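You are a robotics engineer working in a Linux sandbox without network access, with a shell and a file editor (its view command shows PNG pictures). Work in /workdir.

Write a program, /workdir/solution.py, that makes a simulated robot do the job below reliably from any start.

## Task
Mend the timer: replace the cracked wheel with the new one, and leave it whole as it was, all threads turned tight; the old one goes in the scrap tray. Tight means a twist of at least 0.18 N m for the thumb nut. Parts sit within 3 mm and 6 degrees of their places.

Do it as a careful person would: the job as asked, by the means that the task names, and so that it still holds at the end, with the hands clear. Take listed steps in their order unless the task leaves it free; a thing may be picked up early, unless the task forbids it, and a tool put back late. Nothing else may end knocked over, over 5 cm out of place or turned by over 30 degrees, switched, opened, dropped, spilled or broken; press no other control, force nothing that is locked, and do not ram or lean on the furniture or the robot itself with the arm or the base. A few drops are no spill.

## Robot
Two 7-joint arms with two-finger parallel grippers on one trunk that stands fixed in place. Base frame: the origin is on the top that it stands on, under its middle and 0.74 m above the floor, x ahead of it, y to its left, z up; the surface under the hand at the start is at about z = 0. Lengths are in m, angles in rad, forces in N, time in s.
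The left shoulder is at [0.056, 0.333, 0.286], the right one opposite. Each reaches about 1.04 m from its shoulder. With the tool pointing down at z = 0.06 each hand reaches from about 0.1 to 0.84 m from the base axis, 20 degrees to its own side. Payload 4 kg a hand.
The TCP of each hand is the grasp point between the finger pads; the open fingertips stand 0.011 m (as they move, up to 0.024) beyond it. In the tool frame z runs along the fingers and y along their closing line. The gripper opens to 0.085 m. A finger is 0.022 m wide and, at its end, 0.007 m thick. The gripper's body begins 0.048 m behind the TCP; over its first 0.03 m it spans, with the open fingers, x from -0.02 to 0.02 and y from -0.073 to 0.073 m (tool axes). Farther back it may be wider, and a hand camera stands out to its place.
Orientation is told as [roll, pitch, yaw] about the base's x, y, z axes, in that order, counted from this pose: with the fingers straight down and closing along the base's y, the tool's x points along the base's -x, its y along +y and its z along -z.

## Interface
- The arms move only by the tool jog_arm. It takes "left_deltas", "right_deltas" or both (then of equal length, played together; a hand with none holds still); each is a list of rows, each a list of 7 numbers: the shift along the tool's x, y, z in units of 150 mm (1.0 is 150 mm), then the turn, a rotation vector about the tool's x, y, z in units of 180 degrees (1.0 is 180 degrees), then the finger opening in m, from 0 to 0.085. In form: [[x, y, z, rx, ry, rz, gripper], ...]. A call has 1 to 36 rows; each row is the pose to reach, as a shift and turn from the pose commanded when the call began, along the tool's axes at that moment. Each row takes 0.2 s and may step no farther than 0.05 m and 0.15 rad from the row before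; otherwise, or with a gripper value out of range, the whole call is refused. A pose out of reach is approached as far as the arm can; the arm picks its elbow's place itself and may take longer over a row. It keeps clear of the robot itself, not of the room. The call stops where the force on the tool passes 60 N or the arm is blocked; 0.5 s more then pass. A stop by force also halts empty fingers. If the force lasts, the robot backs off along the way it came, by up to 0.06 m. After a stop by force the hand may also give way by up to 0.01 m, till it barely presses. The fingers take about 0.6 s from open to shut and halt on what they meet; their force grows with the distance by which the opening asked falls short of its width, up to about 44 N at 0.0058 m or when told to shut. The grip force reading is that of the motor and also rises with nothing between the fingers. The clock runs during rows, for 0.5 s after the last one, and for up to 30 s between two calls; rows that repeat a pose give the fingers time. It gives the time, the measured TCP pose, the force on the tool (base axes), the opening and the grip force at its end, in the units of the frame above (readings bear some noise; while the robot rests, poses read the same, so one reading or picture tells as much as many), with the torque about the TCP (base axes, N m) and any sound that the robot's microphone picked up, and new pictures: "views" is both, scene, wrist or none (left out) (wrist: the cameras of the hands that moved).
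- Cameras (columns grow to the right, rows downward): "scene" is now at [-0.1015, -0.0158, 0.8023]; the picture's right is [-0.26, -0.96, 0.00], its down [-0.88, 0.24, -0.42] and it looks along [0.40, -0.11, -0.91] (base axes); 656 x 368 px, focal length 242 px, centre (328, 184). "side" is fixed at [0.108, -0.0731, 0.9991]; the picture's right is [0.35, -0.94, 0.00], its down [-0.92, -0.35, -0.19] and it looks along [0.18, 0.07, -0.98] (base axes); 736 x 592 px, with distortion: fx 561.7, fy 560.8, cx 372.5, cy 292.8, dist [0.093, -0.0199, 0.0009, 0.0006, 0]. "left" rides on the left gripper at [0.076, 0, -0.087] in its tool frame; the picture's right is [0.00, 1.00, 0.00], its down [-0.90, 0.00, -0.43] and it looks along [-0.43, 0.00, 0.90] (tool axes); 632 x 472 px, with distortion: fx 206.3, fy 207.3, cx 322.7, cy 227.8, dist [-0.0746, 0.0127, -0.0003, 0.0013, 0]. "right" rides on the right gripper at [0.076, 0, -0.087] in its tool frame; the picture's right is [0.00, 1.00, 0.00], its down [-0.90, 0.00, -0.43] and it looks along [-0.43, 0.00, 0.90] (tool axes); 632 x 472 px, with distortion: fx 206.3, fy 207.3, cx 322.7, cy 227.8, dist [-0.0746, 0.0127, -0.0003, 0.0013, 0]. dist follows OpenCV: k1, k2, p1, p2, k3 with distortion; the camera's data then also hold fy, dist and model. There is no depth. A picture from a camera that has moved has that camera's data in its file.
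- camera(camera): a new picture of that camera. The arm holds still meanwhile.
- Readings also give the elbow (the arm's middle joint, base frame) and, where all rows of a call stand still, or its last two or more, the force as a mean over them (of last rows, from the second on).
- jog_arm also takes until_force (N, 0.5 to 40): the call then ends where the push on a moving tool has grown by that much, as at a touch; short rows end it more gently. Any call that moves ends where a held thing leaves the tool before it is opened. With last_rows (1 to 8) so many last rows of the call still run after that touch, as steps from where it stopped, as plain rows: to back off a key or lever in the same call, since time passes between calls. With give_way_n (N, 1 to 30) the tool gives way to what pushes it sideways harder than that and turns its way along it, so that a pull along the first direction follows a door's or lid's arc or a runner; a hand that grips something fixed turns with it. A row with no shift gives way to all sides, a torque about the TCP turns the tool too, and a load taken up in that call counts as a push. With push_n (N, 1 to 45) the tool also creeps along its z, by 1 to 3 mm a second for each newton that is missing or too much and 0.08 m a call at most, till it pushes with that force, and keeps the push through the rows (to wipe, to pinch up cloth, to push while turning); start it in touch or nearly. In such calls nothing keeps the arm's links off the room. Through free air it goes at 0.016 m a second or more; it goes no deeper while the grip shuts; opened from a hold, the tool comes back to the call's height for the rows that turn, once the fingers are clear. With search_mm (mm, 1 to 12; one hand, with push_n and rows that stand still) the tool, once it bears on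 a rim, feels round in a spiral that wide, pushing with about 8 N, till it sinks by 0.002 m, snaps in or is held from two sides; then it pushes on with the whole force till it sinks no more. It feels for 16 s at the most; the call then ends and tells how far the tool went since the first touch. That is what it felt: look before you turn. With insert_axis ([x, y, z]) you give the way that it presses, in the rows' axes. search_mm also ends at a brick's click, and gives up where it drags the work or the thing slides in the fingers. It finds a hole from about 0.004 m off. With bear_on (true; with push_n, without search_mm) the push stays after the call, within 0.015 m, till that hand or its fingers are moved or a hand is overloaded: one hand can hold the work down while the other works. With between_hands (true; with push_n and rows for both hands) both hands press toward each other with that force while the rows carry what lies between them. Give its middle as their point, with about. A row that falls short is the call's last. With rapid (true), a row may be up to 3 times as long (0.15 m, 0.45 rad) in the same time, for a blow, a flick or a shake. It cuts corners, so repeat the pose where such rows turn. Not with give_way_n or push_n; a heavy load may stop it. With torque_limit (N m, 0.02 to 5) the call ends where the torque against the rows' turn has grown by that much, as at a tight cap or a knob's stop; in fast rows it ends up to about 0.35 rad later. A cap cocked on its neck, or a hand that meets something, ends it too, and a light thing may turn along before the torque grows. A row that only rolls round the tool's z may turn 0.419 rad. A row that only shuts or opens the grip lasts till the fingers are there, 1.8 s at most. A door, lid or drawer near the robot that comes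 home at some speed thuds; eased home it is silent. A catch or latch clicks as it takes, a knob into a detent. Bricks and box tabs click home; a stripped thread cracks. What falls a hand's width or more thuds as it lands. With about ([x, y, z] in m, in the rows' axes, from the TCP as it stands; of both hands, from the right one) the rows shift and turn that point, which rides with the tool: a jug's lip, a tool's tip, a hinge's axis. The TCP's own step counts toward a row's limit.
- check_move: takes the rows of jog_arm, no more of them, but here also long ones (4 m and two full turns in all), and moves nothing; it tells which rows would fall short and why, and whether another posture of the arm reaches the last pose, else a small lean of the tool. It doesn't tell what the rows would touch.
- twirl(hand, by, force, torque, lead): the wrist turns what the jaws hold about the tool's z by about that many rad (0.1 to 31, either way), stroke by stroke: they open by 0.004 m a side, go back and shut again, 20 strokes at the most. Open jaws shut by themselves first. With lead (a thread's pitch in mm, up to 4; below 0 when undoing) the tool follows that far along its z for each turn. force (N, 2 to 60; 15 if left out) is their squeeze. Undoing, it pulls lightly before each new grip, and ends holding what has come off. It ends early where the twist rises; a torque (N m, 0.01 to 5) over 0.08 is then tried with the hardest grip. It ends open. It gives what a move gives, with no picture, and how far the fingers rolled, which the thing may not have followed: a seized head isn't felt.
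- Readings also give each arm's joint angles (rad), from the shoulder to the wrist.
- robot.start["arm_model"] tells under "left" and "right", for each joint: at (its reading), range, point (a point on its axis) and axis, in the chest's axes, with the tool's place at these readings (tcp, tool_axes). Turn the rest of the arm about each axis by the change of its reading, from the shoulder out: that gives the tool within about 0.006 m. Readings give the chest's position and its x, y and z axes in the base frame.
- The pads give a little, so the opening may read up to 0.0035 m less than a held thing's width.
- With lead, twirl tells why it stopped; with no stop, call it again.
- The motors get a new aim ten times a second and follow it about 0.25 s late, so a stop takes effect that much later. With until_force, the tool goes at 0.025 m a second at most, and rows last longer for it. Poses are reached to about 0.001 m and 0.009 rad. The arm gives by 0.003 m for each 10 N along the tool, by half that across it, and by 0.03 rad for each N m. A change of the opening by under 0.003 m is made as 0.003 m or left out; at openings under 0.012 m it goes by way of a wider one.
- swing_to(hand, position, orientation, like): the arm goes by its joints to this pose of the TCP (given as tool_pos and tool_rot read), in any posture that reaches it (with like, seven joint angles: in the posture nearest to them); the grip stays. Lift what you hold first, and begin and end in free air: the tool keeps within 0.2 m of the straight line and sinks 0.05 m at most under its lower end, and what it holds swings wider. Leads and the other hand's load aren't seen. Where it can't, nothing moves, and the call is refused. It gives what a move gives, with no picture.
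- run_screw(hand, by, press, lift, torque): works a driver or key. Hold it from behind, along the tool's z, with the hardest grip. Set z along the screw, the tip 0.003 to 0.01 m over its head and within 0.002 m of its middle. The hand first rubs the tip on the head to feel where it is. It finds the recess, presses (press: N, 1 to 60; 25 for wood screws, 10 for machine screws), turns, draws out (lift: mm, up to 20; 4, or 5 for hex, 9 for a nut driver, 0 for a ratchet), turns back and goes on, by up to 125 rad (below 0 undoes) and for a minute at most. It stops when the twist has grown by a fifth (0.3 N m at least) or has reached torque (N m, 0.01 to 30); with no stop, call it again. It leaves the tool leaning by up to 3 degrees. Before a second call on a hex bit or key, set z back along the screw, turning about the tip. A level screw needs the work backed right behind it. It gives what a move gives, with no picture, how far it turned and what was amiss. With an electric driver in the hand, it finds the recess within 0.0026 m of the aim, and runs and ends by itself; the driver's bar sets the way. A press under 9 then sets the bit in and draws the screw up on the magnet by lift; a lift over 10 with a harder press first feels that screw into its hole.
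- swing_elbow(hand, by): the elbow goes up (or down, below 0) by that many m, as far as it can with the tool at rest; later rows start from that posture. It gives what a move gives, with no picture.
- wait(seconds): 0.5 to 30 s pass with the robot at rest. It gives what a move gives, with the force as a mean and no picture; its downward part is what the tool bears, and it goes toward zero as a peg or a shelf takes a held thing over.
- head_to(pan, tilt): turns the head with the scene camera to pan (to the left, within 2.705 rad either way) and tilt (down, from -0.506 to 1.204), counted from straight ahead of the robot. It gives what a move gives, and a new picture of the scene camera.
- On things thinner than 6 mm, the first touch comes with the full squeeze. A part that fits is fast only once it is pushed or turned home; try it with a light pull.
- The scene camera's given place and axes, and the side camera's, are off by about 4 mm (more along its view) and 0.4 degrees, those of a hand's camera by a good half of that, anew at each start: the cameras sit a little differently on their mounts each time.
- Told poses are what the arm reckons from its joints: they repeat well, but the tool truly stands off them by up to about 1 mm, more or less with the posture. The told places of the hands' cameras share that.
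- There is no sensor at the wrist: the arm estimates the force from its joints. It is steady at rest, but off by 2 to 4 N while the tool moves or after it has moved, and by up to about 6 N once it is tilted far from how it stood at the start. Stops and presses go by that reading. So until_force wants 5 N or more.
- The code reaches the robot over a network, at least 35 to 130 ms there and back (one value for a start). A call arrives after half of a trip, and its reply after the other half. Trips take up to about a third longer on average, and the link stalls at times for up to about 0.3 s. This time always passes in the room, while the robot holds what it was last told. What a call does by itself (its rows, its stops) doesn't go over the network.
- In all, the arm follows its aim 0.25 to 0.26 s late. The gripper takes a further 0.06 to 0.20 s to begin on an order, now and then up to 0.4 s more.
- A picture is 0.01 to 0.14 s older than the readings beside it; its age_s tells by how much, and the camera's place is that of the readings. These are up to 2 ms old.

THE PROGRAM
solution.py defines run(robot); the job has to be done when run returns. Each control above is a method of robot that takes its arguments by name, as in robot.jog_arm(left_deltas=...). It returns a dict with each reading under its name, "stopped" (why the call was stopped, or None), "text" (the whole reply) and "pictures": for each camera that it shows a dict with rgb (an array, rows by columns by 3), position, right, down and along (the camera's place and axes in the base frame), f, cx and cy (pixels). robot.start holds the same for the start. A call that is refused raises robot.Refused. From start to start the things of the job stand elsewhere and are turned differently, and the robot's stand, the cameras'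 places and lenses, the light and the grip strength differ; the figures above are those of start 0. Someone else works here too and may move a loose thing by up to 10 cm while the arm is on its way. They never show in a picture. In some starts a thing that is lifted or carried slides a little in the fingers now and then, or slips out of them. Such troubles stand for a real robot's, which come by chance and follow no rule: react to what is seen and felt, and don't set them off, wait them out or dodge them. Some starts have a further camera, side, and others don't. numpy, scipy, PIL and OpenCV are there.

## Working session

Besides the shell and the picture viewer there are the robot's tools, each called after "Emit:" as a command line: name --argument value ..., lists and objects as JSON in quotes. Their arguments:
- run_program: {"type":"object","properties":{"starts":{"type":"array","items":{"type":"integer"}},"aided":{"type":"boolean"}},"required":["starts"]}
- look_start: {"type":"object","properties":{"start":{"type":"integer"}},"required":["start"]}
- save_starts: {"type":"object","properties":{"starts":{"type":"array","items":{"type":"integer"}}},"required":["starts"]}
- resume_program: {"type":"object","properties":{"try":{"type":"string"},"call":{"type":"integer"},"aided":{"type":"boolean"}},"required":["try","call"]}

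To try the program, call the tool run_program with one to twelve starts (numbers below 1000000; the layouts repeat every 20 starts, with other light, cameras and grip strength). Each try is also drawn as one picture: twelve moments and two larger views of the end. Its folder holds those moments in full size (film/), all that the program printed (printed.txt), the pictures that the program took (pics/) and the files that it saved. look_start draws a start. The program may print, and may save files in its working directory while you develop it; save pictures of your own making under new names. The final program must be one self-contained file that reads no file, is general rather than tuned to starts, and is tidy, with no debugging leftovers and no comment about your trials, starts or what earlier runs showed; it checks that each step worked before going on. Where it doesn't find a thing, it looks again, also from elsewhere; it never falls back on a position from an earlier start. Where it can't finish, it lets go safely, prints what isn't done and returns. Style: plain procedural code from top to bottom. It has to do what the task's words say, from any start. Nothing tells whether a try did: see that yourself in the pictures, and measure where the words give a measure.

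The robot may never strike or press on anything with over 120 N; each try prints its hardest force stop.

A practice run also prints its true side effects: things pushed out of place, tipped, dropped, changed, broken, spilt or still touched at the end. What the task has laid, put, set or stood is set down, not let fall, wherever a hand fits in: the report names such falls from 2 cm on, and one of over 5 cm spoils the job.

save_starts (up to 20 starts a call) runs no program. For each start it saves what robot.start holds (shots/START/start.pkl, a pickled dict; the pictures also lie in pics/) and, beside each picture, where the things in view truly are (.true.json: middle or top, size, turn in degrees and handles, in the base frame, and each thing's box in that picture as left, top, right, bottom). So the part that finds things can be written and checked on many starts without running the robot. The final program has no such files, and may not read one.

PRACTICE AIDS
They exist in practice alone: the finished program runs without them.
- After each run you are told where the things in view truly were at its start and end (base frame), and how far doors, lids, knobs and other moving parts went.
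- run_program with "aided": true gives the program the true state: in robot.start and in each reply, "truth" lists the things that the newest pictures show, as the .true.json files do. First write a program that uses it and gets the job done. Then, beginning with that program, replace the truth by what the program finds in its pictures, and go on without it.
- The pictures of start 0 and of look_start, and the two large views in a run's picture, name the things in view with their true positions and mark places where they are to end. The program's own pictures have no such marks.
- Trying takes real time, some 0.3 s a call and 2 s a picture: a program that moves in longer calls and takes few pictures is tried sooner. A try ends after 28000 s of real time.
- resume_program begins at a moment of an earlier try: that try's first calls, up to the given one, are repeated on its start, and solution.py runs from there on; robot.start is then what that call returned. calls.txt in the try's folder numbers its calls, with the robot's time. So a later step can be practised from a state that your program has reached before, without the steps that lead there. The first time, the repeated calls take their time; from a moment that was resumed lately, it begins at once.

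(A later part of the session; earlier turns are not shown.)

```bash
cd /workdir; sed -n 420,860p dev/main.py
```

```text
        table = sample(picture, "table", level_grid(AREA, AREA_HALF, CELL)) > 0.5
        S["free"] = cv2.medianBlur(table.astype(np.uint8), 5)
        yield picture


def timer_in(picture):
    """The timer's middle and yaw: two nuts, the right way apart, with the blue bridge between."""
    nuts = [blob["at"] for blob in patches(picture, NUT, 0.064)]
    for a in nuts:
        for b in nuts:
            if b[1] > a[1] and abs(apart(a, b) - 2 * STUD) < 0.012:
                between = at_height(a, 0.054) + np.outer([0.2, 0.25, 0.3, 0.7, 0.75, 0.8], b - a)
                if sample(picture, "blue", between[None]).mean() > 0.6:
                    return at_height((a + b) / 2, 0), heading(b - a) - 90
    return None


def calibrate(pictures):
    """Fit the timer's pose and the camera's mounting error to views of the two nuts."""
    top = NUT["seat"] + NUT["height"]

    def misfit(values):
        pose, error = values[:3] / 1000, values[3:] / 1000
        misses = [project(remount(picture, error),
                          at_height(pose, top) + spin(np.degrees(pose[2])) @ [0, along, 0]) - pixel
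                  for picture, along, pixel in sightings]
        return np.concatenate([np.ravel(misses) / 0.3, values[3:] / 4])

    values = np.array([*S["timer"][:2], np.radians(S["timer yaw"]), 0, 0, 0, 0, 0, 0]) * 1000
    for span, drop in ((0.009, 0), (0.004, 0), (0.002, 1)):
        sightings = []
        for picture in pictures:
            corrected = remount(picture, values[3:] / 1000)
            for along in (-STUD, STUD):
                centre = fit_ring(corrected, on_timer(0, along, top), NUT["rings"][0][1], span)
                if centre is not None:
                    sightings.append((picture, along, project(corrected, centre)))
        if len(sightings) < 6:
            raise Trouble("the nuts are not seen well enough to measure the timer")
        fit = least_squares(misfit, values, loss="soft_l1", f_scale=2.0)
        values = fit.x
        S["timer"], S["timer yaw"] = at_height(values / 1000, 0), np.degrees(values[2] / 1000)
    note("calibrated", len(sightings), values, "rms px", fit.fun[:-6].std() * 0.3)  #D
    if fit.fun[:-6].std() > 2.5:
        raise Trouble("the views of the timer do not agree")
    S["mount"] = values[3:] / 1000


def view_timer():
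    rise()
    go(on_timer(0.045, 0, CARRY + 0.01), np.clip(S["timer yaw"], -60, 55), rest=1)
    return look()


def study_timer():
    """Find the whole timer, measure it from four sides and keep a picture to know it by."""
    S["mount"] = np.zeros(6)
    for picture in overviews(AREA):
        pose = timer_in(picture)
        if pose:
            S["timer"], S["timer yaw"] = pose
            break
    else:
        raise Trouble("the timer is not in sight")
    pictures = []
    for yaw in (-180, -125, -55, 0):
        go(within_reach(S["timer"] + spin(yaw) @ [0.035, 0, 0.14]), yaw, rest=1)
        pictures.append(look())
    calibrate(pictures)
    picture = view_timer()
    for along in (-STUD, STUD):
        place = on_timer(0, along, NUT["seat"])
        centre, = fit_rings(picture, NUT, place, 0, 0.004)
        if centre is None or apart(centre, place) > 0.001:
            raise Trouble("the timer moved while it was measured")
    S["marks"] = [sample(picture, "rgb", level_grid(on_timer(*mark), MARK_HALF, 0.0004, S["timer yaw"]))
                  for mark in MARKS]
    S["back"] = sample(picture, "rgb", level_grid(on_timer(MARKS[0][0], 0, MARKS[0][2]),
                                                  (0.016, 0.096), CELL, S["timer yaw"]))


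def mark_shifts(picture):
    """How far display and terminal block lie from where they should; None if they are not there."""
    shifts = []
    for mark, template in zip(MARKS, S["marks"]):
        image = sample(picture, "rgb", level_grid(on_timer(*mark), MARK_HALF + 0.01, 0.0004, S["timer yaw"]))
        score, offset = peak(cv2.matchTemplate(image, template, cv2.TM_CCOEFF_NORMED))
        note("mark", round(float(score), 3), offset * 0.4)  #D
        if score < 0.7:
            return None
        shifts.append(offset * 0.0004)
    return shifts


def seek_timer():
    """Find the timer anew by its display and terminal block."""
    for picture in overviews(S["timer"]):
        matches = []
        for yaw in S["timer yaw"] + np.arange(-45, 46, 3):
            image = sample(picture, "rgb", level_grid(on_timer(0, 0, MARKS[0][2]), (0.22, 0.26), CELL, yaw))
            score, offset = peak(cv2.matchTemplate(image, S["back"], cv2.TM_CCOEFF_NORMED))
            matches.append((score, yaw, offset * CELL - [MARKS[0][0], 0, 0]))
        score, yaw, offset = max(matches, key=lambda match: match[0])
        if score > 0.6:
            S["timer"], S["timer yaw"] = S["timer"] + spin(yaw) @ offset, yaw
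            return
    raise Trouble("the timer is not in sight")


def check_timer():
    """Bring the timer's pose up to date from close by. Give the last picture."""
    for _ in range(4):
        picture = view_timer()
        shifts = mark_shifts(picture)
        if shifts is None:
            if S["held"]:
                raise Trouble("the timer is not where it was")
            seek_timer()
            continue
        turn = (shifts[1][0] - shifts[0][0]) / (MARKS[0][1] - MARKS[1][1])
        shift = np.mean(shifts, axis=0) - [0, turn * MARKS[0][0], 0]
        S["timer"], S["timer yaw"] = on_timer(*shift), S["timer yaw"] + np.degrees(turn)
        note("timer", S["timer"], round(S["timer yaw"], 2))  #D
        if np.abs(shifts).max() < 0.002:
            return picture
    raise Trouble("the timer's place could not be made sure of")


# ---------------------------------------------------------------- loose parts

def room(points, free=None):
    """The distance from each point to the nearest thing on the table."""
    free = cv2.copyMakeBorder(S["free"] if free is None else free, 1, 1, 1, 1, cv2.BORDER_CONSTANT)
    distance = cv2.distanceTransform(free, cv2.DIST_L2, 5) * CELL
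    cells = np.round((np.asarray(points)[..., :2] - AREA[:2] + AREA_HALF) / CELL).astype(int) + 1
    cells = np.clip(cells, 0, np.array(free.shape) - 1)
    return distance[cells[..., 0], cells[..., 1]]


def mark_table(at, radius, value, free):
    cell = np.round((at[:2] - AREA[:2] + AREA_HALF) / CELL).astype(int)
    return cv2.circle(free, (int(cell[1]), int(cell[0])), int(radius / CELL), value, -1)


def mark_part(part, at, yaw, value, free):
    reach = max(part["size"][0] - part["size"][1], 0) / 2
    for along in np.linspace(-reach, reach, 9):
        mark_table(at + spin(yaw) @ [along, 0, 0], part["size"][1] / 2 + 0.009, value, free)
    return free


def crowding(positions, axes):
    """How much room the hand's body lacks at each of these TCP positions."""
    over_parts = mark_table(S["tray"]["at"], 0.1, 1, S["free"].copy())
    for part in S["parts"]:
        if part["at"] is not None:
            mark_part(part, part["at"], part["turn"], 1, over_parts)
    over_chassis = mark_table(S["timer"], 0.14, 1, over_parts.copy())
    over_bridge = over_chassis.copy()
    mark_part(BRIDGE, S["timer"], S["timer yaw"] + 90, 0, over_chassis)
    points = np.asarray(positions)[..., None, :] + BODY @ axes.T
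    rooms = np.select([points[..., 2] < 0.042, points[..., 2] < 0.085],
                      [room(points), room(points, over_chassis)], room(points, over_bridge))
    mast = np.hypot(np.maximum(points[..., 0] - MAST[0], 0), points[..., 1])
    return np.maximum(0.015 - rooms, 0).sum(axis=-1) + 5 * np.maximum(0.05 - mast, 0).sum(axis=-1)


def open_spots():
    """Places in easy reach whose way from the timer keeps off anything as large as the leaflet."""
    spots = level_grid(AREA, (0.14, 0.32), 0.01).reshape(-1, 3)
    right, left = (np.linalg.norm(spots - BASE[hand], axis=1) for hand in ("right", "left"))
    spots = spots[(right > KEEP_OFF["right"] + 0.01) & (right < REACH - 0.02) & (left > KEEP_OFF["left"] + 0.02)]
    ways = S["timer"] + np.linspace(0.3, 1, 12)[:, None, None] * (spots - S["timer"])
    not_large = cv2.distanceTransform(1 - S["free"], cv2.DIST_L2, 5) * CELL < 0.095
    return spots[room(ways, not_large.astype(np.uint8)).min(axis=0) > 0.095 + 0.05]


def free_spot(part):
    """A place and a hand's yaw for laying the part down near the timer with room all round."""
    free, bridge, spots = S["free"].copy(), S["bridge"], open_spots()
    if part is not bridge and bridge["at"] is None:
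        mark_part(bridge, *free_spot(bridge), 0, free)
    if part["at"] is not None and apart(part["at"], S["timer"]) > 0.15:
        mark_part(part, part["at"], part["turn"], 1, free)
    distance = np.linalg.norm(spots - on_timer(0, part["along"], 0), axis=1)
    distance += 3 * np.maximum(np.linalg.norm(spots - BASE["right"], axis=1) - (REACH - 0.11), 0)
    options = []
    for yaw in (-90, -135, -45, 0) if part is bridge else (-90,):
        reach = max(part["size"][0] / 2 - 0.02, 0)
        ends = [room(spots + spin(yaw) @ [share * reach, 0, 0], free) + 0.015 for share in (-1, -0.5, 0.5, 1)]
        clear = np.min([room(spots, free), *ends], axis=0)
        cost = distance + 20 * np.maximum(0.062 - clear, 0) + (0.1 if yaw != -90 else 0)
        options += [(cost[index], spots[index], yaw) for index in np.flatnonzero(clear > 0.04)]
    if not options:
        raise Trouble(f"there is no room to lay the {part['name']} down")
    _, spot, yaw = min(options, key=lambda option: option[0])
    return spot, wrap(yaw, easy_yaw(spot) - 70, 180) if part is bridge else easy_yaw(spot)


def tipping_spot(part):
    """A place and a yaw at which the hand has room to lean to either side of the arm."""
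    free, spots = mark_part(part, part["at"], 0, 1, S["free"].copy()), open_spots()
    outward = spots - BASE["right"]
    options = []
    for yaw in range(-90, -10, 10):
        sideways = abs(np.degrees(np.arctan2(outward[:, 1], outward[:, 0])) - 100 - yaw) < 12
        usable = spots[sideways & (abs(np.linalg.norm(outward, axis=1) - 0.44) < 0.12) & (room(spots, free) > 0.04)]
        lack = sum(crowding(usable + part["hold"] * UP, spin(yaw) @ pitch(angle) @ DOWN) for angle in TIP)
        cost = 5 * lack + np.maximum(0.08 - room(usable, free), 0)
        options += [(value, spot, yaw) for value, spot in zip(cost, usable)]
    if not options:
        raise Trouble(f"there is no room to turn the {part['name']} over")
    note("tipping spot", min(options, key=lambda option: option[0]))  #D
    return min(options, key=lambda option: option[0])[1:]


def grip_yaw(part, choices):
    """Of the (yaw, cost) choices, the yaw that leaves the hand the most room round the part."""
    free = mark_part(part, part["at"], 0, 1, S["free"].copy())
    fingers = np.array([(x, y * (gap_for(part) / 2 + 0.004), 0) for x in (-0.01, 0.01) for y in (-1, 1)])
    costs = [cost + 2 * np.maximum(0.02 - room(part["at"] + fingers @ spin(yaw).T, free), 0).sum()
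             + crowding(part["at"] + part["hold"] * UP, spin(yaw) @ DOWN) for yaw, cost in choices]
    note("grip_yaw", choices[np.argmin(costs)], min(costs))  #D
    return choices[np.argmin(costs)][0]


def sightings_of(picture, part):
    """Where the picture shows something like the part that is not known to be something else."""
    others = [other["at"] if other["at"] is not None else seat_of(other)
              for other in S["parts"] if other is not part and other["colour"] == part["colour"]]
    return [blob for blob in patches(picture, part, part["height"] / 2)
            if all(apart(blob["at"], other) > 0.022 for other in others) and apart(blob["at"], MAST) > 0.07
            and (blob["on_table"] or apart(blob["at"], S["timer"]) < 0.125
                 or apart(blob["at"], S["tray"]["at"]) < 0.07)]


def seek(part):
    """Find a loose part from above. Give its patch."""
    last = part["at"]
    for picture in overviews(last):
        found = sightings_of(picture, part)
        if found:
            blob = min(found, key=lambda blob: apart(blob["at"], last) + 0.1 * (not blob["on_table"]))
            part["at"] = at_height(blob["at"], 0)
            return blob
    raise Trouble(f"the {part['name']} is not in sight")


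def opposite_views(at, across=None):
    """Two close pictures from opposite sides of a point, if need be across a given yaw."""
    view = within_reach([max(at[0], 0.15), at[1], CARRY])
    side = easy_yaw(view) + (0, 0, 40, -35)[S["failures"] % 4]
    if across is not None:
        side = np.clip(wrap(across + 90, side, 180), -60, side + 50)
    pictures = []
    for yaw in sorted((side - 180, side), key=lambda yaw: abs(yaw - hand_yaw())):
        go(view, yaw, OPEN, rest=1)
        pictures.append(look())
    return pictures


def rough_pose(pictures, part, at):
    """The middle of the part's underside and its yaw, from its patches near at; else None."""
    seen = []
    for picture in pictures:
        found = [blob for blob in patches(picture, part, at[2] + part["height"] / 2, 2.0)
                 if apart(blob["at"], at) < 0.06]
        if not found:
            return None
        seen.append(min(found, key=lambda blob: apart(blob["at"], at)))
    at = triangulate(pictures, [blob["at"] for blob in seen]) - part["height"] / 2 * UP
    note("rough", at, [(round(blob["yaw"]), blob["size"], blob["alone"]) for blob in seen])  #D
    return at, seen[0]["yaw"] + wrap(seen[1]["yaw"] - seen[0]["yaw"], 0, 180) / 2


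def exact_pose(pictures, part, at, turn):
    """The same from the part's round edges; None if it does not lie level near at."""
    for span in (0.005, 0.002):
        rings = [fit_rings(picture, part, at, turn, span) for picture in pictures]
        if any(centre is None for centres in rings for centre in centres):
            return None
        centres = [triangulate(pictures, pair) for pair in zip(*rings)]
        at = np.mean(centres, axis=0) - part["height"] * UP
        if len(centres) == 2:
            turn = heading(centres[0] - centres[1])
    if part["colour"] == "orange":
        turn = line_direction(pictures[-1], at + part["height"] * UP)
    note("measured", part["name"], at, round(turn, 1))  #D
    return at, turn


def edge_yaw(part, at):
    """The yaw of the axis of a round part that stands on its edge, seen from above; else None."""
    yaw = easy_yaw(at)
    go(within_reach(at_height(at, CARRY) + spin(yaw) @ [0.076, 0, 0]), yaw, OPEN, rest=1)
    found = patches(look(), part, part["size"][0] * 0.6)
    note("from above", [(blob["at"], round(blob["yaw"]), blob["size"], blob["alone"]) for blob in found if apart(blob["at"], at) < 0.03])  #D
    for blob in found:
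        if apart(blob["at"], at) < 0.02 and blob["size"][1] < 0.82 * part["size"][1]:
            return blob["yaw"] + 90
    return None


def upside_down(pictures, part, at):
    return S.pop("force flip", False)


def height_on_pin(part):
    """How far a part on its pin stands over its seat; None if it is not seen there."""
    seat, turn = seat_of(part), S["timer yaw"] + 90
    if part is S["bridge"]:
        pose = rough_pose(opposite_views(seat, turn), part, seat)
        pose = pose if pose and abs(wrap(pose[1] - turn, 0, 180)) < 4 else None
    else:
        pose = exact_pose(opposite_views(seat), part, seat + part["slack"] / 3 * UP, turn)
    if pose and apart(pose[0], seat) < 0.005 and -0.004 < pose[0][2] - seat[2] < part["slack"] + 0.004:
        return pose[0][2] - seat[2]
    return None


def find_tray():
    """Find the scrap tray from above."""
    for picture in overviews(S["tray"].get("at", S["timer"])):
        found = [blob for blob in trays(picture) if blob["on_table"]]
        if found:
            S["tray"] = found[0]
            note("tray", S["tray"])  #D
            return
    raise Trouble("the scrap tray is not in sight")


# ---------------------------------------------------------------- holding

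def check_grip(part):
    if abs(S["now"]["right_width"] - part["size"][1]) > 0.004:
        raise Trouble(f"the fingers did not close on the {part['name']}")


def close_on(part):
    go(aim(), grip=0.0)
    check_grip(part)


def take(part):
    """From now on watch that the part stays in the fingers."""
    S["held"], S["width"] = part, S["now"]["right_width"]


def reach_for(part, at, yaw):
    """Bring the open fingers down round a part whose underside is at at."""
    rise()
    go(at_height(at, CARRY), yaw, gap_for(part))
    line_up(at + part["hold"] * UP, yaw)


def let_go():
    S["held"] = None
    if S["grip"]["right"] < 0.01:
        go(aim(), grip=min(S["now"]["right_width"] + 0.012, OPEN))
    rise()
    S["lean"] = np.eye(3)


def locate(part):
    """Find and measure a loose part, and tell how it lies. On its pin it no longer counts as loose."""
    if apart(part["at"], seat_of(part)) < 0.02 and height_on_pin(part) is not None:
        part["at"] = None
        return "on its pin"
    blob = seek(part)
    pictures = opposite_views(part["at"], blob["yaw"] if part is S["bridge"] else None)
    rough = rough_pose(pictures, part, part["at"])
    if rough is None or not -0.012 < rough[0][2] < 0.08:
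        raise Trouble(f"the {part['name']} is not where it was seen")
    exact = exact_pose(pictures, part, *rough)
    at, turn = exact or rough
    if part["colour"] in ("blue", "orange"):
        part["turn"] = turn
    on_table = rough[0][2] < part["size"][1] / 2 and part is not S["bridge"] and not over_timer(at)
    part["at"] = at_height(at, 0.0 if on_table else max(at[2], 0.0))
    if on_table and (exact is None or rough[0][2] > 0.002):
        axis = edge_yaw(part, rough[0])
        if axis is not None:
            part["at"], part["turn"] = at_height(rough[0], 0), axis
            return "on edge"
    if exact is None or abs(at[2]) > 0.003 or apart(within_reach(at), at) > 0.008:
        return "awkwardly"
    part["at"] = at_height(at, 0)
    return "upside down" if upside_down(pictures, part, part["at"]) else "flat"


def over_timer(point):
    return np.all(abs(spin(-S["timer yaw"]) @ (point - S["timer"]))[:2] < [0.07, 0.105])


def grab(part, yaw):
    """Pick up a part whose place is only roughly known, feeling the way down and up."""
    along = spin(yaw) @ S["lean"] @ DOWN[:, 2]
    target = part["at"] + (part["hold"] - 0.002) * UP - 0.012 * at_height(along, 0)
    go(at_height(target, CARRY + 0.01), yaw, gap_for(part) + 0.008)
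    if lower(target[2] + 0.008) or lower(target[2], 0.002):
        go(aim() + 0.003 * UP)
    go(aim(), grip=0.0)
    if not min(part["narrow"], part["size"][1]) - 0.003 < S["now"]["right_width"] < part["size"][1] + 0.008:
        raise Trouble(f"the fingers did not close on the {part['name']}")
    take(part)
    part["skew"] = yaw - part["turn"]
    if go(aim() + 0.03 * UP, step=0.005, until_force=10):
        lower(target[2])
        let_go()
        raise Trouble(f"the {part['name']} is caught on something")
    go(at_height(aim(), CARRY + 0.03))


def tip_over(part, spot, yaw):
    """Set the held part down with the hand leaning, so that it comes to lie on its next side."""
    go(at_height(spot, aim()[2]), yaw)
    S["lean"] = pitch(TIP[1])
    put_down(part, spot, yaw)
    go(aim())


def lay_out(part, lies):
    """Bring a part that does not lie flat and free a step nearer to that."""
    at, turn = part["at"], (0, 45, 90, -45, 20, -20)[S["failures"] % 6]
    if part is S["bridge"]:
        yaw = wrap(part["turn"], easy_yaw(at) - 70, 180)
    elif lies == "on edge":
        yaw = wrap(part["turn"] + 90 * (S["failures"] % 3 == 2), -70, 180)
    elif apart(within_reach(at), at) > 0.008:
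        base = BASE["left"] if apart(at, BASE["left"]) < KEEP_OFF["left"] else BASE["right"]
        yaw = max(wrap(heading(base - at), -150, 360), -230)
    elif over_timer(at):
        yaw = S["timer yaw"] - 90 + turn
    else:
        yaw = grip_yaw(part, [(easy_yaw(at) - more, abs(more - 90 - turn) / 5000) for more in range(0, 181, 15)])
    lean_for(at, yaw)
    grab(part, yaw)
    if lies == "upside down":
        spot, yaw = tipping_spot(part)
        put_down(part, spot, yaw)
        S["lean"] = pitch(TIP[0])
```

```bash
cd /workdir; sed -n 860,1270p dev/main.py; cat dev/t_flip.py; cat dev/harness.py; cat /tmp/ed.py; cat dev/build
```

```text
        S["lean"] = pitch(TIP[0])
        grab(part, yaw)
        tip_over(part, spot, yaw)
    elif lies == "on edge" and S["now"]["right_width"] > 0.85 * part["size"][1]:
        tip_over(part, *tipping_spot(part))
    else:
        put_down(part, *free_spot(part))


def fetch(part):
    """Find a loose part and pick it up, unless it is on its pin. Tell whether it is held."""
    for _ in range(6):
        lies = locate(part)
        note("LIES", part["name"], lies, part["at"])  #D
        if lies == "on its pin":
            return False
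        if lies == "flat":
            break
        lay_out(part, lies)
    else:
        raise Trouble(f"the {part['name']} still lies {lies}")
    easy = easy_yaw(part["at"])
    if part is S["bridge"]:
        yaw = wrap(part["turn"], easy - 70, 180)
    elif part["colour"] == "orange":
        skews = [(wrap(part["turn"] + skew, -90, 180), abs(skew) / 2000) for skew in range(-30, 31, 5)]
        turned = [(yaw + 180 * np.sign(-90 - yaw), cost + 0.01) for yaw, cost in skews]
        yaw = grip_yaw(part, [option for option in skews + turned if -225 < option[0] < easy + 40])
    else:
        yaw = grip_yaw(part, [(easy - turn, turn / 5000) for turn in range(0, 181, 15)])
    part["skew"] = wrap(yaw - part["turn"], *((-120, 360) if part["colour"] == "black" else (0, 180)))
    reach_for(part, part["at"], yaw)
    close_on(part)
    take(part)
    position, axes = measured()
    part["offset"] = (part["at"] - position) @ axes[:, 0]
    rise()
    return True


def put_down(part, spot, yaw):
    """Carry the held part to a spot and set it down there."""
    go(at_height(spot, aim()[2]), yaw)
    if not (lower(spot[2] + part["hold"] + 0.008) or lower(spot[2] + part["hold"] - 0.008, 0.0015)):
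        raise Trouble(f"the {part['name']} found nothing to stand on")
    note("put down at", tcp()[2] - part["hold"])  #D
    if tcp()[2] > spot[2] + part["hold"] + 0.024:
        mark_table(spot, 0.03, 0, S["free"])
        raise Trouble(f"something lies where the {part['name']} was to go")
    part["at"], part["turn"] = np.array(spot), yaw - part["skew"]
    let_go()


# ---------------------------------------------------------------- taking apart

def hold_timer():
    """Press the left hand's shut fingers on the bridge, leaning away from the knob."""
    axes = spin(S["timer yaw"] + 45) @ pitch(45) @ spin(-45) @ DOWN
    place = on_timer(0, 0.043, 0.06) - 0.024 * axes[:, 2]
    move("left", place + [0.02, 0.1, 0.22], DOWN, 0.0)
    S["left out"] = [(place + 0.02 * UP, axes), (place + 0.1 * UP, axes), S["aim"]["left"]]
    move("left", place + 0.1 * UP, axes)
    move("left", place + 0.012 * UP, axes, step=0.01)
    move("left", place - 0.01 * UP, axes, step=0.002, until_force=6)
    for _ in range(12):
        if push("left") > 28:
            break
        move("left", S["aim"]["left"][0] - 0.002 * UP, axes)
    if push("left") < 28 or abs(measured("left")[0][2] - place[2]) > 0.005:
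        raise Trouble("the left hand does not bear on the bridge")


def withdraw_left():
    """Take the left hand back along the way that it came, with the right one out of its way."""
    if S["left out"]:
        go(on_timer(0, -0.12, 0.125))
    while S["left out"]:
        move("left", *S["left out"].pop(0), step=0.015)
    if apart(S["aim"]["left"][0], REST["left"]) > 0.01:
        move("left", at_height(S["aim"]["left"][0], REST["left"][2]), DOWN)
        move("left", REST["left"], DOWN)


def slide_timer(knob, goal):
    """Slide the timer over the table by its knob until its middle is at goal."""
    for _ in range(3):
        if apart(S["timer"], goal) < 0.004:
            return
        reach_for(knob, seat_of(knob), wrap(heading(goal - S["timer"]) + 90, -60, 180))
        close_on(knob)
        for _ in range(6):
            if apart(tcp(), goal) < 0.0015 or apart(aim(), tcp()) > 0.025:
                break
            go(aim() + at_height(goal - tcp(), 0), step=0.003)
        S["timer"] = at_height(tcp(), 0)
        go(at_height(tcp(), aim()[2]), step=0.003)
        let_go()
        check_timer()
    raise Trouble("the timer does not slide")


def bring_within_reach(knob):
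    """Slide the timer a little if its left nut is too near the left arm's base."""
    nut = on_timer(0, STUD, 0)
    shift = within_reach(nut) - nut
    if np.linalg.norm(shift) > 0.01:
        S.setdefault("stood at", S["timer"])
        slide_timer(knob, S["timer"] + shift)


def pull_off(knob):
    """Pull the knob off its arbor while the left hand holds the timer down."""
    yaw = knob["yaw"] + S["timer yaw"]
    go(on_timer(0, -0.12, 0.18), yaw, gap_for(knob))
    hold_timer()
    go(on_timer(0, 0, 0.14))
    line_up(seat_of(knob) + knob["hold"] * UP, yaw)
    close_on(knob)
    knob["at"], start = seat_of(knob), tcp()[2]
    while not (heard("pop") or tcp()[2] > start + 0.008 and push() > -8):
        if push() < -50 or aim()[2] > start + 0.035:
            go(at_height(aim(), start), step=0.003)
            raise Trouble("the knob does not come off")
        go(aim() + 0.002 * UP)
    take(knob)
    go(at_height(aim(), 0.125), step=0.012)
    withdraw_left()


def unscrew(nut):
    """Turn a nut back, stroke by stroke, until it follows a light lift."""
    reach_for(nut, seat_of(nut), STROKE[1])
    for stroke in range(18):
        roll(STROKE[0], 0.0, rise=LEAD if stroke < 10 else 0.0)
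        check_grip(nut)
        if stroke >= 9:
            nut["at"], start, height = seat_of(nut), aim(), tcp()[2]
            go(start + 0.005 * UP)
            if tcp()[2] > height + 0.0025 and push() > -8:
                take(nut)
                return
            go(start)
        roll(STROKE[1], gap_for(nut))
    raise Trouble(f"the {nut['name']} does not come off")


def lift_off(part):
    reach_for(part, seat_of(part), part["yaw"] + S["timer yaw"])
    close_on(part)
    part["at"] = seat_of(part)
    take(part)


def view_tray():
    """Bring the tray's pose up to date from close by. Give the last picture."""
    for _ in range(3):
        expected = S["tray"]["at"]
        view = within_reach(at_height(expected, CARRY + 0.02) + [0.04, 0, 0])
        go(view, easy_yaw(view), rest=1)
        picture = look()
        found = trays(picture)
        if not found:
            break
        S["tray"] = min(found, key=lambda blob: apart(blob["at"], expected))
        note("tray", S["tray"])  #D
        if apart(S["tray"]["at"], expected) < 0.012:
            return picture
    raise Trouble("the scrap tray is not where it was")


def in_tray(wheel):
    """Tell whether the wheel is seen to lie in the tray."""
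    found = patches(view_tray(), wheel, TRAY_FLOOR + wheel["height"] / 2)
    offsets = [spin(-S["tray"]["yaw"]) @ (blob["at"] - S["tray"]["at"]) for blob in found]
    note("in tray", offsets)  #D
    return any(np.all(abs(offset[:2]) < (TRAY_SIZE - wheel["size"]) / 2 + 0.004) for offset in offsets)


def take_out(part, loosen):
    """Get hold of a part that is to come out of the timer, wherever it is by now."""
    if part["at"] is None or not fetch(part):
        check_timer()
        part["skew"] = 0.0
        loosen(part)
        rise()


def remove(part, loosen):
    """Take a part out of the timer and lay it on the table."""
    next(overviews(S["timer"]))
    free_spot(part)
    take_out(part, loosen)
    put_down(part, *free_spot(part))


def scrap(wheel):
    """Take the cracked wheel out and set it down in the scrap tray."""
    find_tray()
    if S["failures"] > 1 and in_tray(wheel):
        return
    take_out(wheel, lift_off)
    view_tray()
    spot = at_height(S["tray"]["at"], TRAY_FLOOR)
    yaw = wrap(S["tray"]["yaw"] + 90, easy_yaw(spot) - 70, 180)
    lean_for(spot, yaw)
    put_down(wheel, spot, yaw)
    if not in_tray(wheel):
        raise Trouble("the cracked wheel is not seen in the tray")


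# ---------------------------------------------------------------- putting together

def insert(part, yaw):
    """Lower the held part onto its pin."""
    check_timer()
    home = seat_of(part) + spin(yaw) @ [part["offset"], 0, part["hold"]]
    go(at_height(home, CARRY), yaw)
    line_up(home + (part["entry"] + 0.003) * UP, yaw)
    lower(home[2] - 0.003, 0.002)
    note("lowered", part["name"], (tcp() - home) * 1e3)  #D
    if tcp()[2] > home[2] + part["slack"] + 0.002:
        play("right", [[0.0] * 7] * 3, S["aim"]["right"], push_n=10, search_mm=4)
        S["aim"]["right"] = measured()
        lower(home[2] - 0.003, 0.002)
        note("searched", part["name"], (tcp() - home) * 1e3)  #D
    if tcp()[2] > home[2] + part["slack"] + 0.002:
        raise Trouble(f"the {part['name']} did not go onto its pin")
    part["at"], S["held"] = None, None


def set_on(part):
    """Set a loose part on its pin, turned as the timer had it."""
    if part["at"] is not None and fetch(part):
        insert(part, np.clip(S["timer yaw"] + part["yaw"] + part["skew"], STROKE[1], 60))
        let_go()


def nut_height(nut):
    height = height_on_pin(nut)
    if height is None:
        nut["at"] = seat_of(nut)
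        raise Trouble(f"the {nut['name']} is not seen on its stud")
    return height


def screw_on(nut):
    """Set a nut on its stud, run it down in long strokes and turn it tight."""
    if nut["at"] is not None and fetch(nut):
        insert(nut, STROKE[0])
        if apart(tcp(), seat_of(nut)) > 0.0015:
            go(aim(), grip=gap_for(nut))
            go(at_height(seat_of(nut), aim()[2]))
    else:
        check_timer()
        reach_for(nut, seat_of(nut) + max(nut_height(nut), 0) * UP, STROKE[0])
    home, z = seat_of(nut) + nut["hold"] * UP, tcp()[2]
    while z > home[2] + 0.0015:
        z -= LEAD
        resisted = roll(STROKE[1], 0.0, rise=z - aim()[2], step=17, torque_limit=0.4)
        check_grip(nut)
        roll(STROKE[0], gap_for(nut))
        go(at_height(home, z), STROKE[0])
        if resisted:
            break
    for _ in range(5):
        go(aim(), np.mean(STROKE), gap_for(nut))
        go(home + 0.0005 * UP)
        reply = call("twirl", hand="right", by=9.0, force=25, torque=TIGHT, lead=1.0)
        S["aim"]["right"] = measured()
        if "torque asked" in (reply["stopped"] or ""):
            break
    else:
        raise Trouble(f"the {nut['name']} does not get tight")
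    rise()
    if abs(nut_height(nut)) > 0.002:
        raise Trouble(f"the {nut['name']} is not down on the bridge")


def press_on(knob):
    """Set the knob on the arbor and press it home with the shut fingertips."""
    if knob["at"] is None:
        check_timer()
    set_on(knob)
    top = seat_of(knob) + 0.046 * UP
    go(at_height(top, CARRY + 0.01), grip=0.0)
    if not lower(top[2] - 0.004, 0.002):
        knob["at"] = seat_of(knob)
        raise Trouble("the knob is not on its arbor")
    while not heard("snap"):
        if push() > 52 or aim()[2] < top[2] - 0.035:
            raise Trouble("the knob does not snap home")
        go(aim() - 0.0015 * UP)
    note("snapped", push(), tcp())  #D
    go(at_height(top, CARRY + 0.01), step=0.004)


def slide_back(knob):
    if "stood at" in S:
        check_timer()
        slide_timer(knob, S["stood at"])


# ---------------------------------------------------------------- the job

def make_safe():
    """Leave both hands empty and clear of the work, with anything held laid on the table."""
    for _ in range(3):
        try:
            if S["held"]:
                rise()
            else:
                let_go()
            withdraw_left()
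            if S["held"]:
                put_down(S["held"], *free_spot(S["held"]))
            if S["failures"] > 1:
                rest_right()
            return
        except (Trouble, S["robot"].Refused) as trouble:
            print(trouble)


def take_posture(hand):
    """Swing an arm into its working posture, with the hand at its place of rest."""
    call("swing_to", hand=hand, position=list(REST[hand]), orientation=[0.0] * 3, like=list(POSTURE[hand]))
    S["aim"][hand] = measured(hand)


def rest_right():
    """Take the right hand up and away, by its joints if the straight way fails."""
    try:
        go(within_reach(at_height(aim(), REST["right"][2])))
        go(REST["right"], 0, OPEN)
    except Trouble:
        if tcp()[2] < CARRY + 0.05:
            raise
    take_posture("right")


def get_ready():
    for hand in REST:
        position = S["aim"][hand][0]
        move(hand, [position[0] - 0.04, position[1], max(position[2], 0.35)], DOWN)
    move("left", REST["left"], DOWN)
    take_posture("left")
    call("head_to", pan=0.0, tilt=1.15)


def begin(robot):
    """Note the robot's state and the parts of the job."""
    knob = dict(KNOB, name="knob", along=0.0)
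    nuts = [dict(NUT, name="right nut", along=-STUD), dict(NUT, name="left nut", along=STUD)]
    bridge = dict(BRIDGE, name="bridge", along=0.0)
    old = dict(WHEEL, name="cracked wheel", colour="yellow", along=0.0)
    new = dict(WHEEL, name="new wheel", colour="orange", along=0.0)
    S.clear()
    S.update(robot=robot, now=robot.start, held=None, lean=np.eye(3), tray={}, failures=0,
             parts=[knob, *nuts, bridge, old, new], bridge=bridge)
    S["left out"] = []
    S["aim"] = {hand: measured(hand) for hand in REST}
    S["grip"] = {hand: OPEN for hand in REST}
    for part in S["parts"]:
        part.update(at=None, turn=0.0, skew=0.0)        # at is None while it is in the timer
    new["at"] = AREA
    return S["parts"]


def run(robot):
    knob, right_nut, left_nut, bridge, old, new = begin(robot)
    steps = [("raise the hands", get_ready),
             ("find the timer", study_timer),
             ("find the scrap tray", find_tray),
             ("find the new wheel", seek, new),
             ("bring the timer within reach", bring_within_reach, knob),
             ("take the knob off", remove, knob, pull_off),
             ("take the right nut off", remove, right_nut, unscrew),
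             ("take the left nut off", remove, left_nut, unscrew),
             ("take the bridge off", remove, bridge, lift_off),
             ("put the cracked wheel in the scrap tray", scrap, old),
             ("fit the new wheel", set_on, new),
             ("fit the bridge", set_on, bridge),
             ("screw the left nut on", screw_on, left_nut),
             ("screw the right nut on", screw_on, right_nut),
             ("press the knob on", press_on, knob),
             ("slide the timer back", slide_back, knob)]
    while steps and S["failures"] < 7 and not S["held"]:
        name, step, *arguments = steps[0]
        note("=====", name)  #D
        try:
            step(*arguments)
            steps, S["failures"] = steps[1:], 0
        except (Trouble, robot.Refused) as trouble:
            print(f"{name}: {trouble}")
            note("!!!!!", trouble)  #D
            S["failures"] += 1
            make_safe()
    try:
        if S["held"]:
            lower(0.015)
        let_go()
        rest_right()
    except (Trouble, robot.Refused) as trouble:
        print(trouble)
    print("Not done: " + "; ".join(step[0] for step in steps) if steps else "The timer is mended.")
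def attempt(name, f, *a):
    for S["failures"] in range(7):
        note("=====", name)
        try:
            f(*a); S["failures"] = 0; return True
        except (Trouble, S["robot"].Refused) as t:
            print(name, t); note("!!!!!", t); S["failures"] += 1; make_safe()
    return False
def _run(robot):
    knob, rn, ln, bridge, old, new = begin(robot)
    get_ready(); study_timer(); find_tray(); seek(new)
    attempt("knob off", remove, knob, pull_off)
    attempt("nut off", remove, rn, unscrew)
    def relay(part):
        fetch(part); put_down(part, *free_spot(part))
    for part in (new, knob, rn):
        S["force flip"] = True
        attempt("flip " + part["name"], relay, part)
    attempt("nut on", screw_on, rn)


# ---- dev harness
np.set_printoptions(precision=4, suppress=True, linewidth=220)
def note(*a):
    with open("log.txt", "a") as f: print("   ", *a, file=f)
_run = run
class Spy:
    def __init__(s, r): s.r, s.start, s.Refused, s.n, s.last = r, r.start, r.Refused, 0, {}
    def __getattr__(s, name):
        def f(**kw):
            s.n += 1
            r = getattr(s.r, name)(**kw)
            out = f"#{s.n} {name}"
            if name != "camera" and "t" in r:
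                h = "left" if "left_deltas" in kw else "right"
                rows = kw.get(h + "_deltas", [])
                out = f"#{s.n} {name[:4]} {h[0]}{len(rows)} t{r['t']} {r[h+'_tool_pos']} {r[h+'_tool_rot']} F{r[h+'_contact_force']} Mz {r[h+'_moment'][2]} w {r[h+'_width']} q{np.round(r[h+'_joint angles'],1)[[0,1,3,6]]} " + " ".join(k for k in kw if k not in ("left_deltas", "right_deltas", "seconds"))
                if r["stopped"]: out += " STOP " + r["stopped"][:60]
                out += " ".join(" >>" + l for l in r["text"].split("\n") if not l.startswith(("t:", "left_", "left joints", "chest", "head", "right_", "right joints", "stopped", "stops so")) and l != r["stopped"])
            for i, t in enumerate(r.get("truth") or []):
                if "centre" not in t: continue
                v = (t["centre"], t["yaw"], t["tilt"])
                if v not in s.last.setdefault(t["name"], []):
                    s.last[t["name"]] = (s.last[t["name"]] + [v])[-2 if t["name"] == "thumb nut" else -1:]
                    out += f"\n        TRUE {t['name']} {v}"
            with open("log.txt", "a") as fh: print(out, file=fh)
            return r
        return f
def run(robot):
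    import traceback
    try: _run(Spy(robot))
    except Exception: print(traceback.format_exc())
P='/workdir/dev/main.py'
src=open(P).read()
def rep(a,b,n=1):
    global src
    assert src.count(a)>=1,('missing',a)
    assert n!=1 or src.count(a)==1,('many',a)
    src=src.replace(a,b)
def between(a,b,new):
    global src
    i=src.index(a); j=src.index(b,i+1)
    src=src[:i]+new+src[j:]
def save(): open(P,'w').write(src)
#!/bin/bash
cd /workdir
if [ "$1" = final ]; then grep -v '#D$' dev/main.py > solution.py; else cat dev/main.py dev/harness.py $1 > solution.py; fi
python -m py_compile solution.py && wc -l solution.py
```

```bash
cd /workdir; for s in 2 5 12 16; do echo "== $s"; grep -n "=====\|!!!!!\|LIES\|put down at\|tipping" runs/016_start$s/log.txt | cut -c1-200; done; cat dev/ctx
```

```text
== 2
64:    ===== knob off
114:    put down at 9.99999999999994e-05
117:    ===== nut off
194:    put down at 0.0032000000000000015
197:    ===== flip new wheel
215:    LIES new wheel upside down [ 0.2758 -0.1     0.    ]
226:    tipping spot (np.float64(0.14973018690943718), array([ 0.3 , -0.11,  0.  ]), -50)
235:    put down at -0.0016000000000000007
254:    put down at 0.010700000000000001
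275:    LIES new wheel on edge [ 0.2875 -0.104   0.    ]
285:    tipping spot (np.float64(0.1500309854745865), array([ 0.3 , -0.11,  0.  ]), -50)
297:    put down at 0.0016000000000000007
319:    LIES new wheel flat [ 0.3092 -0.1122  0.    ]
341:    put down at 0.0006999999999999992
344:    ===== flip knob
358:    LIES knob upside down [ 0.1893 -0.0591  0.    ]
366:    tipping spot (np.float64(0.18408526554914897), array([ 0.19, -0.01,  0.  ]), -40)
371:    put down at -0.0024999999999999988
385:    put down at -0.0016000000000000007
403:    LIES knob on edge [ 0.182 -0.003  0.   ]
410:    tipping spot (np.float64(0.1421859972178936), array([0.18, 0.02, 0.  ]), -40)
416:    put down at -0.003199999999999998
437:    LIES knob flat [0.1798 0.0218 0.    ]
454:    put down at 0.0001999999999999988
457:    ===== flip right nut
475:    LIES right nut upside down [ 0.3595 -0.0701  0.    ]
483:    tipping spot (np.float64(0.1834309995174408), array([ 0.32, -0.12,  0.  ]), -50)
488:    put down at -0.0019999999999999983
502:    put down at 0.0005000000000000004
523:    LIES right nut on edge [ 0.3047 -0.1099  0.    ]
530:    tipping spot (np.float64(0.17871780507266521), array([ 0.32, -0.12,  0.  ]), -50)
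536:    put down at -0.000899999999999998
557:    LIES right nut flat [ 0.3213 -0.1198  0.    ]
574:    put down at -0.0002999999999999982
577:    ===== nut on
595:    LIES right nut flat [ 0.3699 -0.0496  0.    ]
640:    !!!!! the right nut does not get tight
642:    ===== nut on
684:    !!!!! the right nut does not get tight
690:    ===== nut on
731:    !!!!! the right nut does not get tight
737:    ===== nut on
778:    !!!!! the right nut does not get tight
784:    ===== nut on
825:    !!!!! the right nut does not get tight
831:    ===== nut on
872:    !!!!! the right nut does not get tight
878:    ===== nut on
919:    !!!!! the right nut does not get tight
== 5
64:    ===== knob off
116:    put down at 0.00030000000000000165
119:    ===== nut off
201:    put down at 0.0009000000000000015
204:    ===== flip new wheel
222:    LIES new wheel upside down [ 0.1113 -0.0766  0.    ]
233:    tipping spot (np.float64(0.31999998912215233), array([0.36, 0.02, 0.  ]), -60)
242:    put down at -0.0025000000000000022
264:    put down at 0.010299999999999997
283:    LIES new wheel on edge [0.3468 0.0278 0.    ]
294:    tipping spot (np.float64(0.12791158631443977), array([ 0.44, -0.25,  0.  ]), -80)
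305:    put down at 0.006200000000000001
327:    LIES new wheel flat [ 0.4376 -0.2304  0.    ]
349:    put down at 0.0002999999999999982
352:    ===== flip knob
370:    LIES knob upside down [0.2206 0.219  0.    ]
378:    tipping spot (np.float64(0.21599998697638512), array([0.19, 0.19, 0.  ]), -20)
383:    put down at -0.0017999999999999995
388:    !!!!! the right arm does not reach
392:    ===== flip knob
394:    !!!!! the right arm does not reach
398:    ===== flip knob
400:    !!!!! the right arm does not reach
404:    ===== flip knob
406:    !!!!! the right arm does not reach
410:    ===== flip knob
412:    !!!!! the right arm does not reach
416:    ===== flip knob
418:    !!!!! the right arm does not reach
422:    ===== flip knob
424:    !!!!! the right arm does not reach
428:    ===== flip right nut
430:    !!!!! the right arm does not reach
434:    ===== flip right nut
436:    !!!!! the right arm does not reach
440:    ===== flip right nut
442:    !!!!! the right arm does not reach
446:    ===== flip right nut
448:    !!!!! the right arm does not reach
452:    ===== flip right nut
454:    !!!!! the right arm does not reach
458:    ===== flip right nut
460:    !!!!! the right arm does not reach
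464:    ===== flip right nut
466:    !!!!! the right arm does not reach
470:    ===== nut on
472:    !!!!! the right arm does not reach
476:    ===== nut on
478:    !!!!! the right arm does not reach
482:    ===== nut on
484:    !!!!! the right arm does not reach
488:    ===== nut on
490:    !!!!! the right arm does not reach
494:    ===== nut on
496:    !!!!! the right arm does not reach
500:    ===== nut on
502:    !!!!! the right arm does not reach
506:    ===== nut on
508:    !!!!! the right arm does not reach
== 12
63:    ===== knob off
113:    put down at 0.00030000000000000165
116:    ===== nut off
214:    put down at 0.0011000000000000003
219:    ===== flip new wheel
237:    LIES new wheel upside down [0.3773 0.037  0.    ]
247:    tipping spot (np.float64(0.0), array([ 0.36, -0.21,  0.  ]), -90)
257:    put down at -0.0011999999999999997
279:    put down at 0.008899999999999998
299:    LIES new wheel on edge [ 0.3634 -0.1971  0.    ]
309:    tipping spot (np.float64(0.030062004923820496), array([ 0.35, -0.19,  0.  ]), -80)
319:    put down at -0.0029
341:    LIES new wheel flat [ 0.3516 -0.1975  0.    ]
364:    put down at -0.0001999999999999988
368:    ===== flip knob
382:    LIES knob upside down [0.3708 0.1295 0.    ]
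394:    tipping spot (np.float64(0.0), array([ 0.36, -0.21,  0.  ]), -90)
402:    put down at -0.001299999999999999
423:    put down at -0.0006999999999999992
445:    LIES knob on edge [ 0.3684 -0.1978  0.    ]
455:    tipping spot (np.float64(0.0), array([ 0.36, -0.21,  0.  ]), -90)
466:    put down at -0.0045000000000000005
478:    !!!!! the knob is not where it was seen
479:    ===== flip knob
488:    !!!!! the knob is not where it was seen
493:    ===== flip knob
510:    LIES knob flat [ 0.3664 -0.2192  0.    ]
532:    put down at 9.99999999999994e-05
535:    ===== flip right nut
553:    LIES right nut upside down [0.2198 0.2193 0.    ]
561:    !!!!! the fingers did not close on the right nut
564:    ===== flip right nut
582:    LIES right nut flat [0.1533 0.1788 0.    ]
607:    put down at -0.0001999999999999988
611:    ===== nut on
629:    LIES right nut flat [ 0.3097 -0.211   0.    ]
== 16
64:    ===== knob off
113:    put down at 0.0001999999999999988
116:    ===== nut off
192:    !!!!! the right nut slipped out of the fingers
194:    ===== nut off
214:    LIES right nut flat [ 0.2167 -0.0507  0.    ]
239:    put down at -9.99999999999994e-05
243:    ===== flip new wheel
262:    LIES new wheel upside down [ 0.256 -0.089  0.   ]
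273:    tipping spot (np.float64(0.3786991573870182), array([ 0.38, -0.31,  0.  ]), -90)
281:    put down at -0.0017000000000000001
303:    put down at 0.009899999999999999
323:    LIES new wheel on edge [ 0.386  -0.2982  0.    ]
333:    !!!!! there is no room to turn the new wheel over
334:    ===== flip new wheel
352:    LIES new wheel on edge [ 0.3882 -0.2791  0.    ]
362:    !!!!! there is no room to turn the new wheel over
363:    ===== flip new wheel
378:    LIES new wheel awkwardly [ 0.3765 -0.2453  0.    ]
391:    !!!!! there is no room to lay the new wheel down
392:    ===== flip new wheel
407:    !!!!! the new wheel is not in sight
419:    ===== flip new wheel
431:    !!!!! the new wheel is not in sight
443:    ===== flip new wheel
455:    !!!!! the new wheel is not in sight
467:    ===== flip new wheel
479:    !!!!! the new wheel is not in sight
491:    ===== flip knob
510:    LIES knob upside down [ 0.2898 -0.1904  0.    ]
521:    tipping spot (np.float64(0.2930309884250164), array([ 0.22, -0.05,  0.  ]), -50)
529:    put down at -0.0017000000000000001
550:    put down at -0.0019999999999999983
569:    LIES knob on edge [ 0.2102 -0.0422  0.    ]
579:    tipping spot (np.float64(0.32609298452734947), array([ 0.22, -0.05,  0.  ]), -50)
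589:    put down at -0.004699999999999999
601:    !!!!! the knob is not where it was seen
602:    ===== flip knob
611:    !!!!! the knob is not where it was seen
616:    ===== flip knob
633:    LIES knob flat [ 0.2146 -0.0499  0.    ]
655:    put down at -0.0002999999999999982
658:    ===== flip right nut
676:    LIES right nut upside down [ 0.3661 -0.2241  0.    ]
688:    tipping spot (np.float64(0.2918495577760041), array([ 0.38, -0.31,  0.  ]), -90)
698:    put down at -0.0017999999999999995
724:    put down at -0.0040999999999999995
744:    LIES right nut on edge [ 0.3831 -0.294   0.    ]
755:    tipping spot (np.float64(0.43609295785427094), array([ 0.44, -0.31,  0.  ]), -90)
767:    put down at -0.004199999999999999
790:    LIES right nut awkwardly [ 0.4387 -0.3058  0.    ]
812:    put down at -0.0019999999999999983
832:    LIES right nut awkwardly [ 0.4283 -0.2702  0.    ]
845:    !!!!! there is no room to lay the right nut down
846:    ===== flip right nut
866:    LIES right nut awkwardly [ 0.4207 -0.2605  0.    ]
887:    !!!!! the right nut slipped out of the fingers
893:    ===== flip right nut
911:    LIES right nut awkwardly [ 0.2643 -0.152   0.    ]
936:    put down at -0.0024999999999999988
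956:    LIES right nut awkwardly [ 0.2723 -0.15    0.    ]
980:    put down at -0.0028000000000000004
999:    LIES right nut awkwardly [ 0.269  -0.1507  0.    ]
1024:    put down at -0.0019999999999999983
1043:    LIES right nut awkwardly [ 0.2785 -0.1401  0.    ]
1068:    put down at -0.0017000000000000001
1087:    LIES right nut awkwardly [ 0.2787 -0.1411  0.    ]
1112:    put down at -0.0023
1133:    LIES right nut awkwardly [ 0.28   -0.1415  0.    ]
1158:    put down at -0.002100000000000001
1161:    !!!!! the right nut still lies awkwardly
1165:    ===== flip right nut
1184:    LIES right nut awkwardly [ 0.2784 -0.1402  0.    ]
1205:    put down at -0.0017000000000000001
1225:    LIES right nut awkwardly [ 0.2786 -0.1416  0.    ]
1246:    put down at -0.0028000000000000004
1266:    LIES right nut awkwardly [ 0.2789 -0.1414  0.    ]
1287:    put down at -0.0019999999999999983
1307:    LIES right nut awkwardly [ 0.2794 -0.1409  0.    ]
1328:    put down at -0.0023
1348:    LIES right nut flat [ 0.2797 -0.1406  0.    ]
1372:    put down at -0.0001999999999999988
1375:    ===== nut on
1393:    LIES right nut flat [ 0.2795 -0.1404  0.    ]
1471:    !!!!! the right nut does not get tight
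1473:    ===== nut on
1528:    !!!!! the right nut does not get tight
1535:    ===== nut on
1583:    !!!!! the right nut does not get tight
1589:    ===== nut on
1637:    !!!!! the right nut does not get tight
1644:    ===== nut on
1692:    !!!!! the right nut does not get tight
1698:    ===== nut on
1750:    !!!!! the right nut does not get tight
1756:    ===== nut on
1806:    !!!!! the right nut does not get tight
#!/bin/bash
# ctx run n before after : context round the n-th trouble
f=/workdir/runs/$1/log.txt; l=$(grep -n '!!!!!' $f | sed -n ${2}p | cut -d: -f1)
sed -n $((l-$3)),$((l+$4))p $f | grep -v "gear\|mark \|line_up" | sed 's/ Mz [-0-9.]*//; s/right hand out of reach, approached as far as the arm can/OOR/; s/stopped in row/row/; s/(right hand)//' | cut -c1-${5:-190}
```

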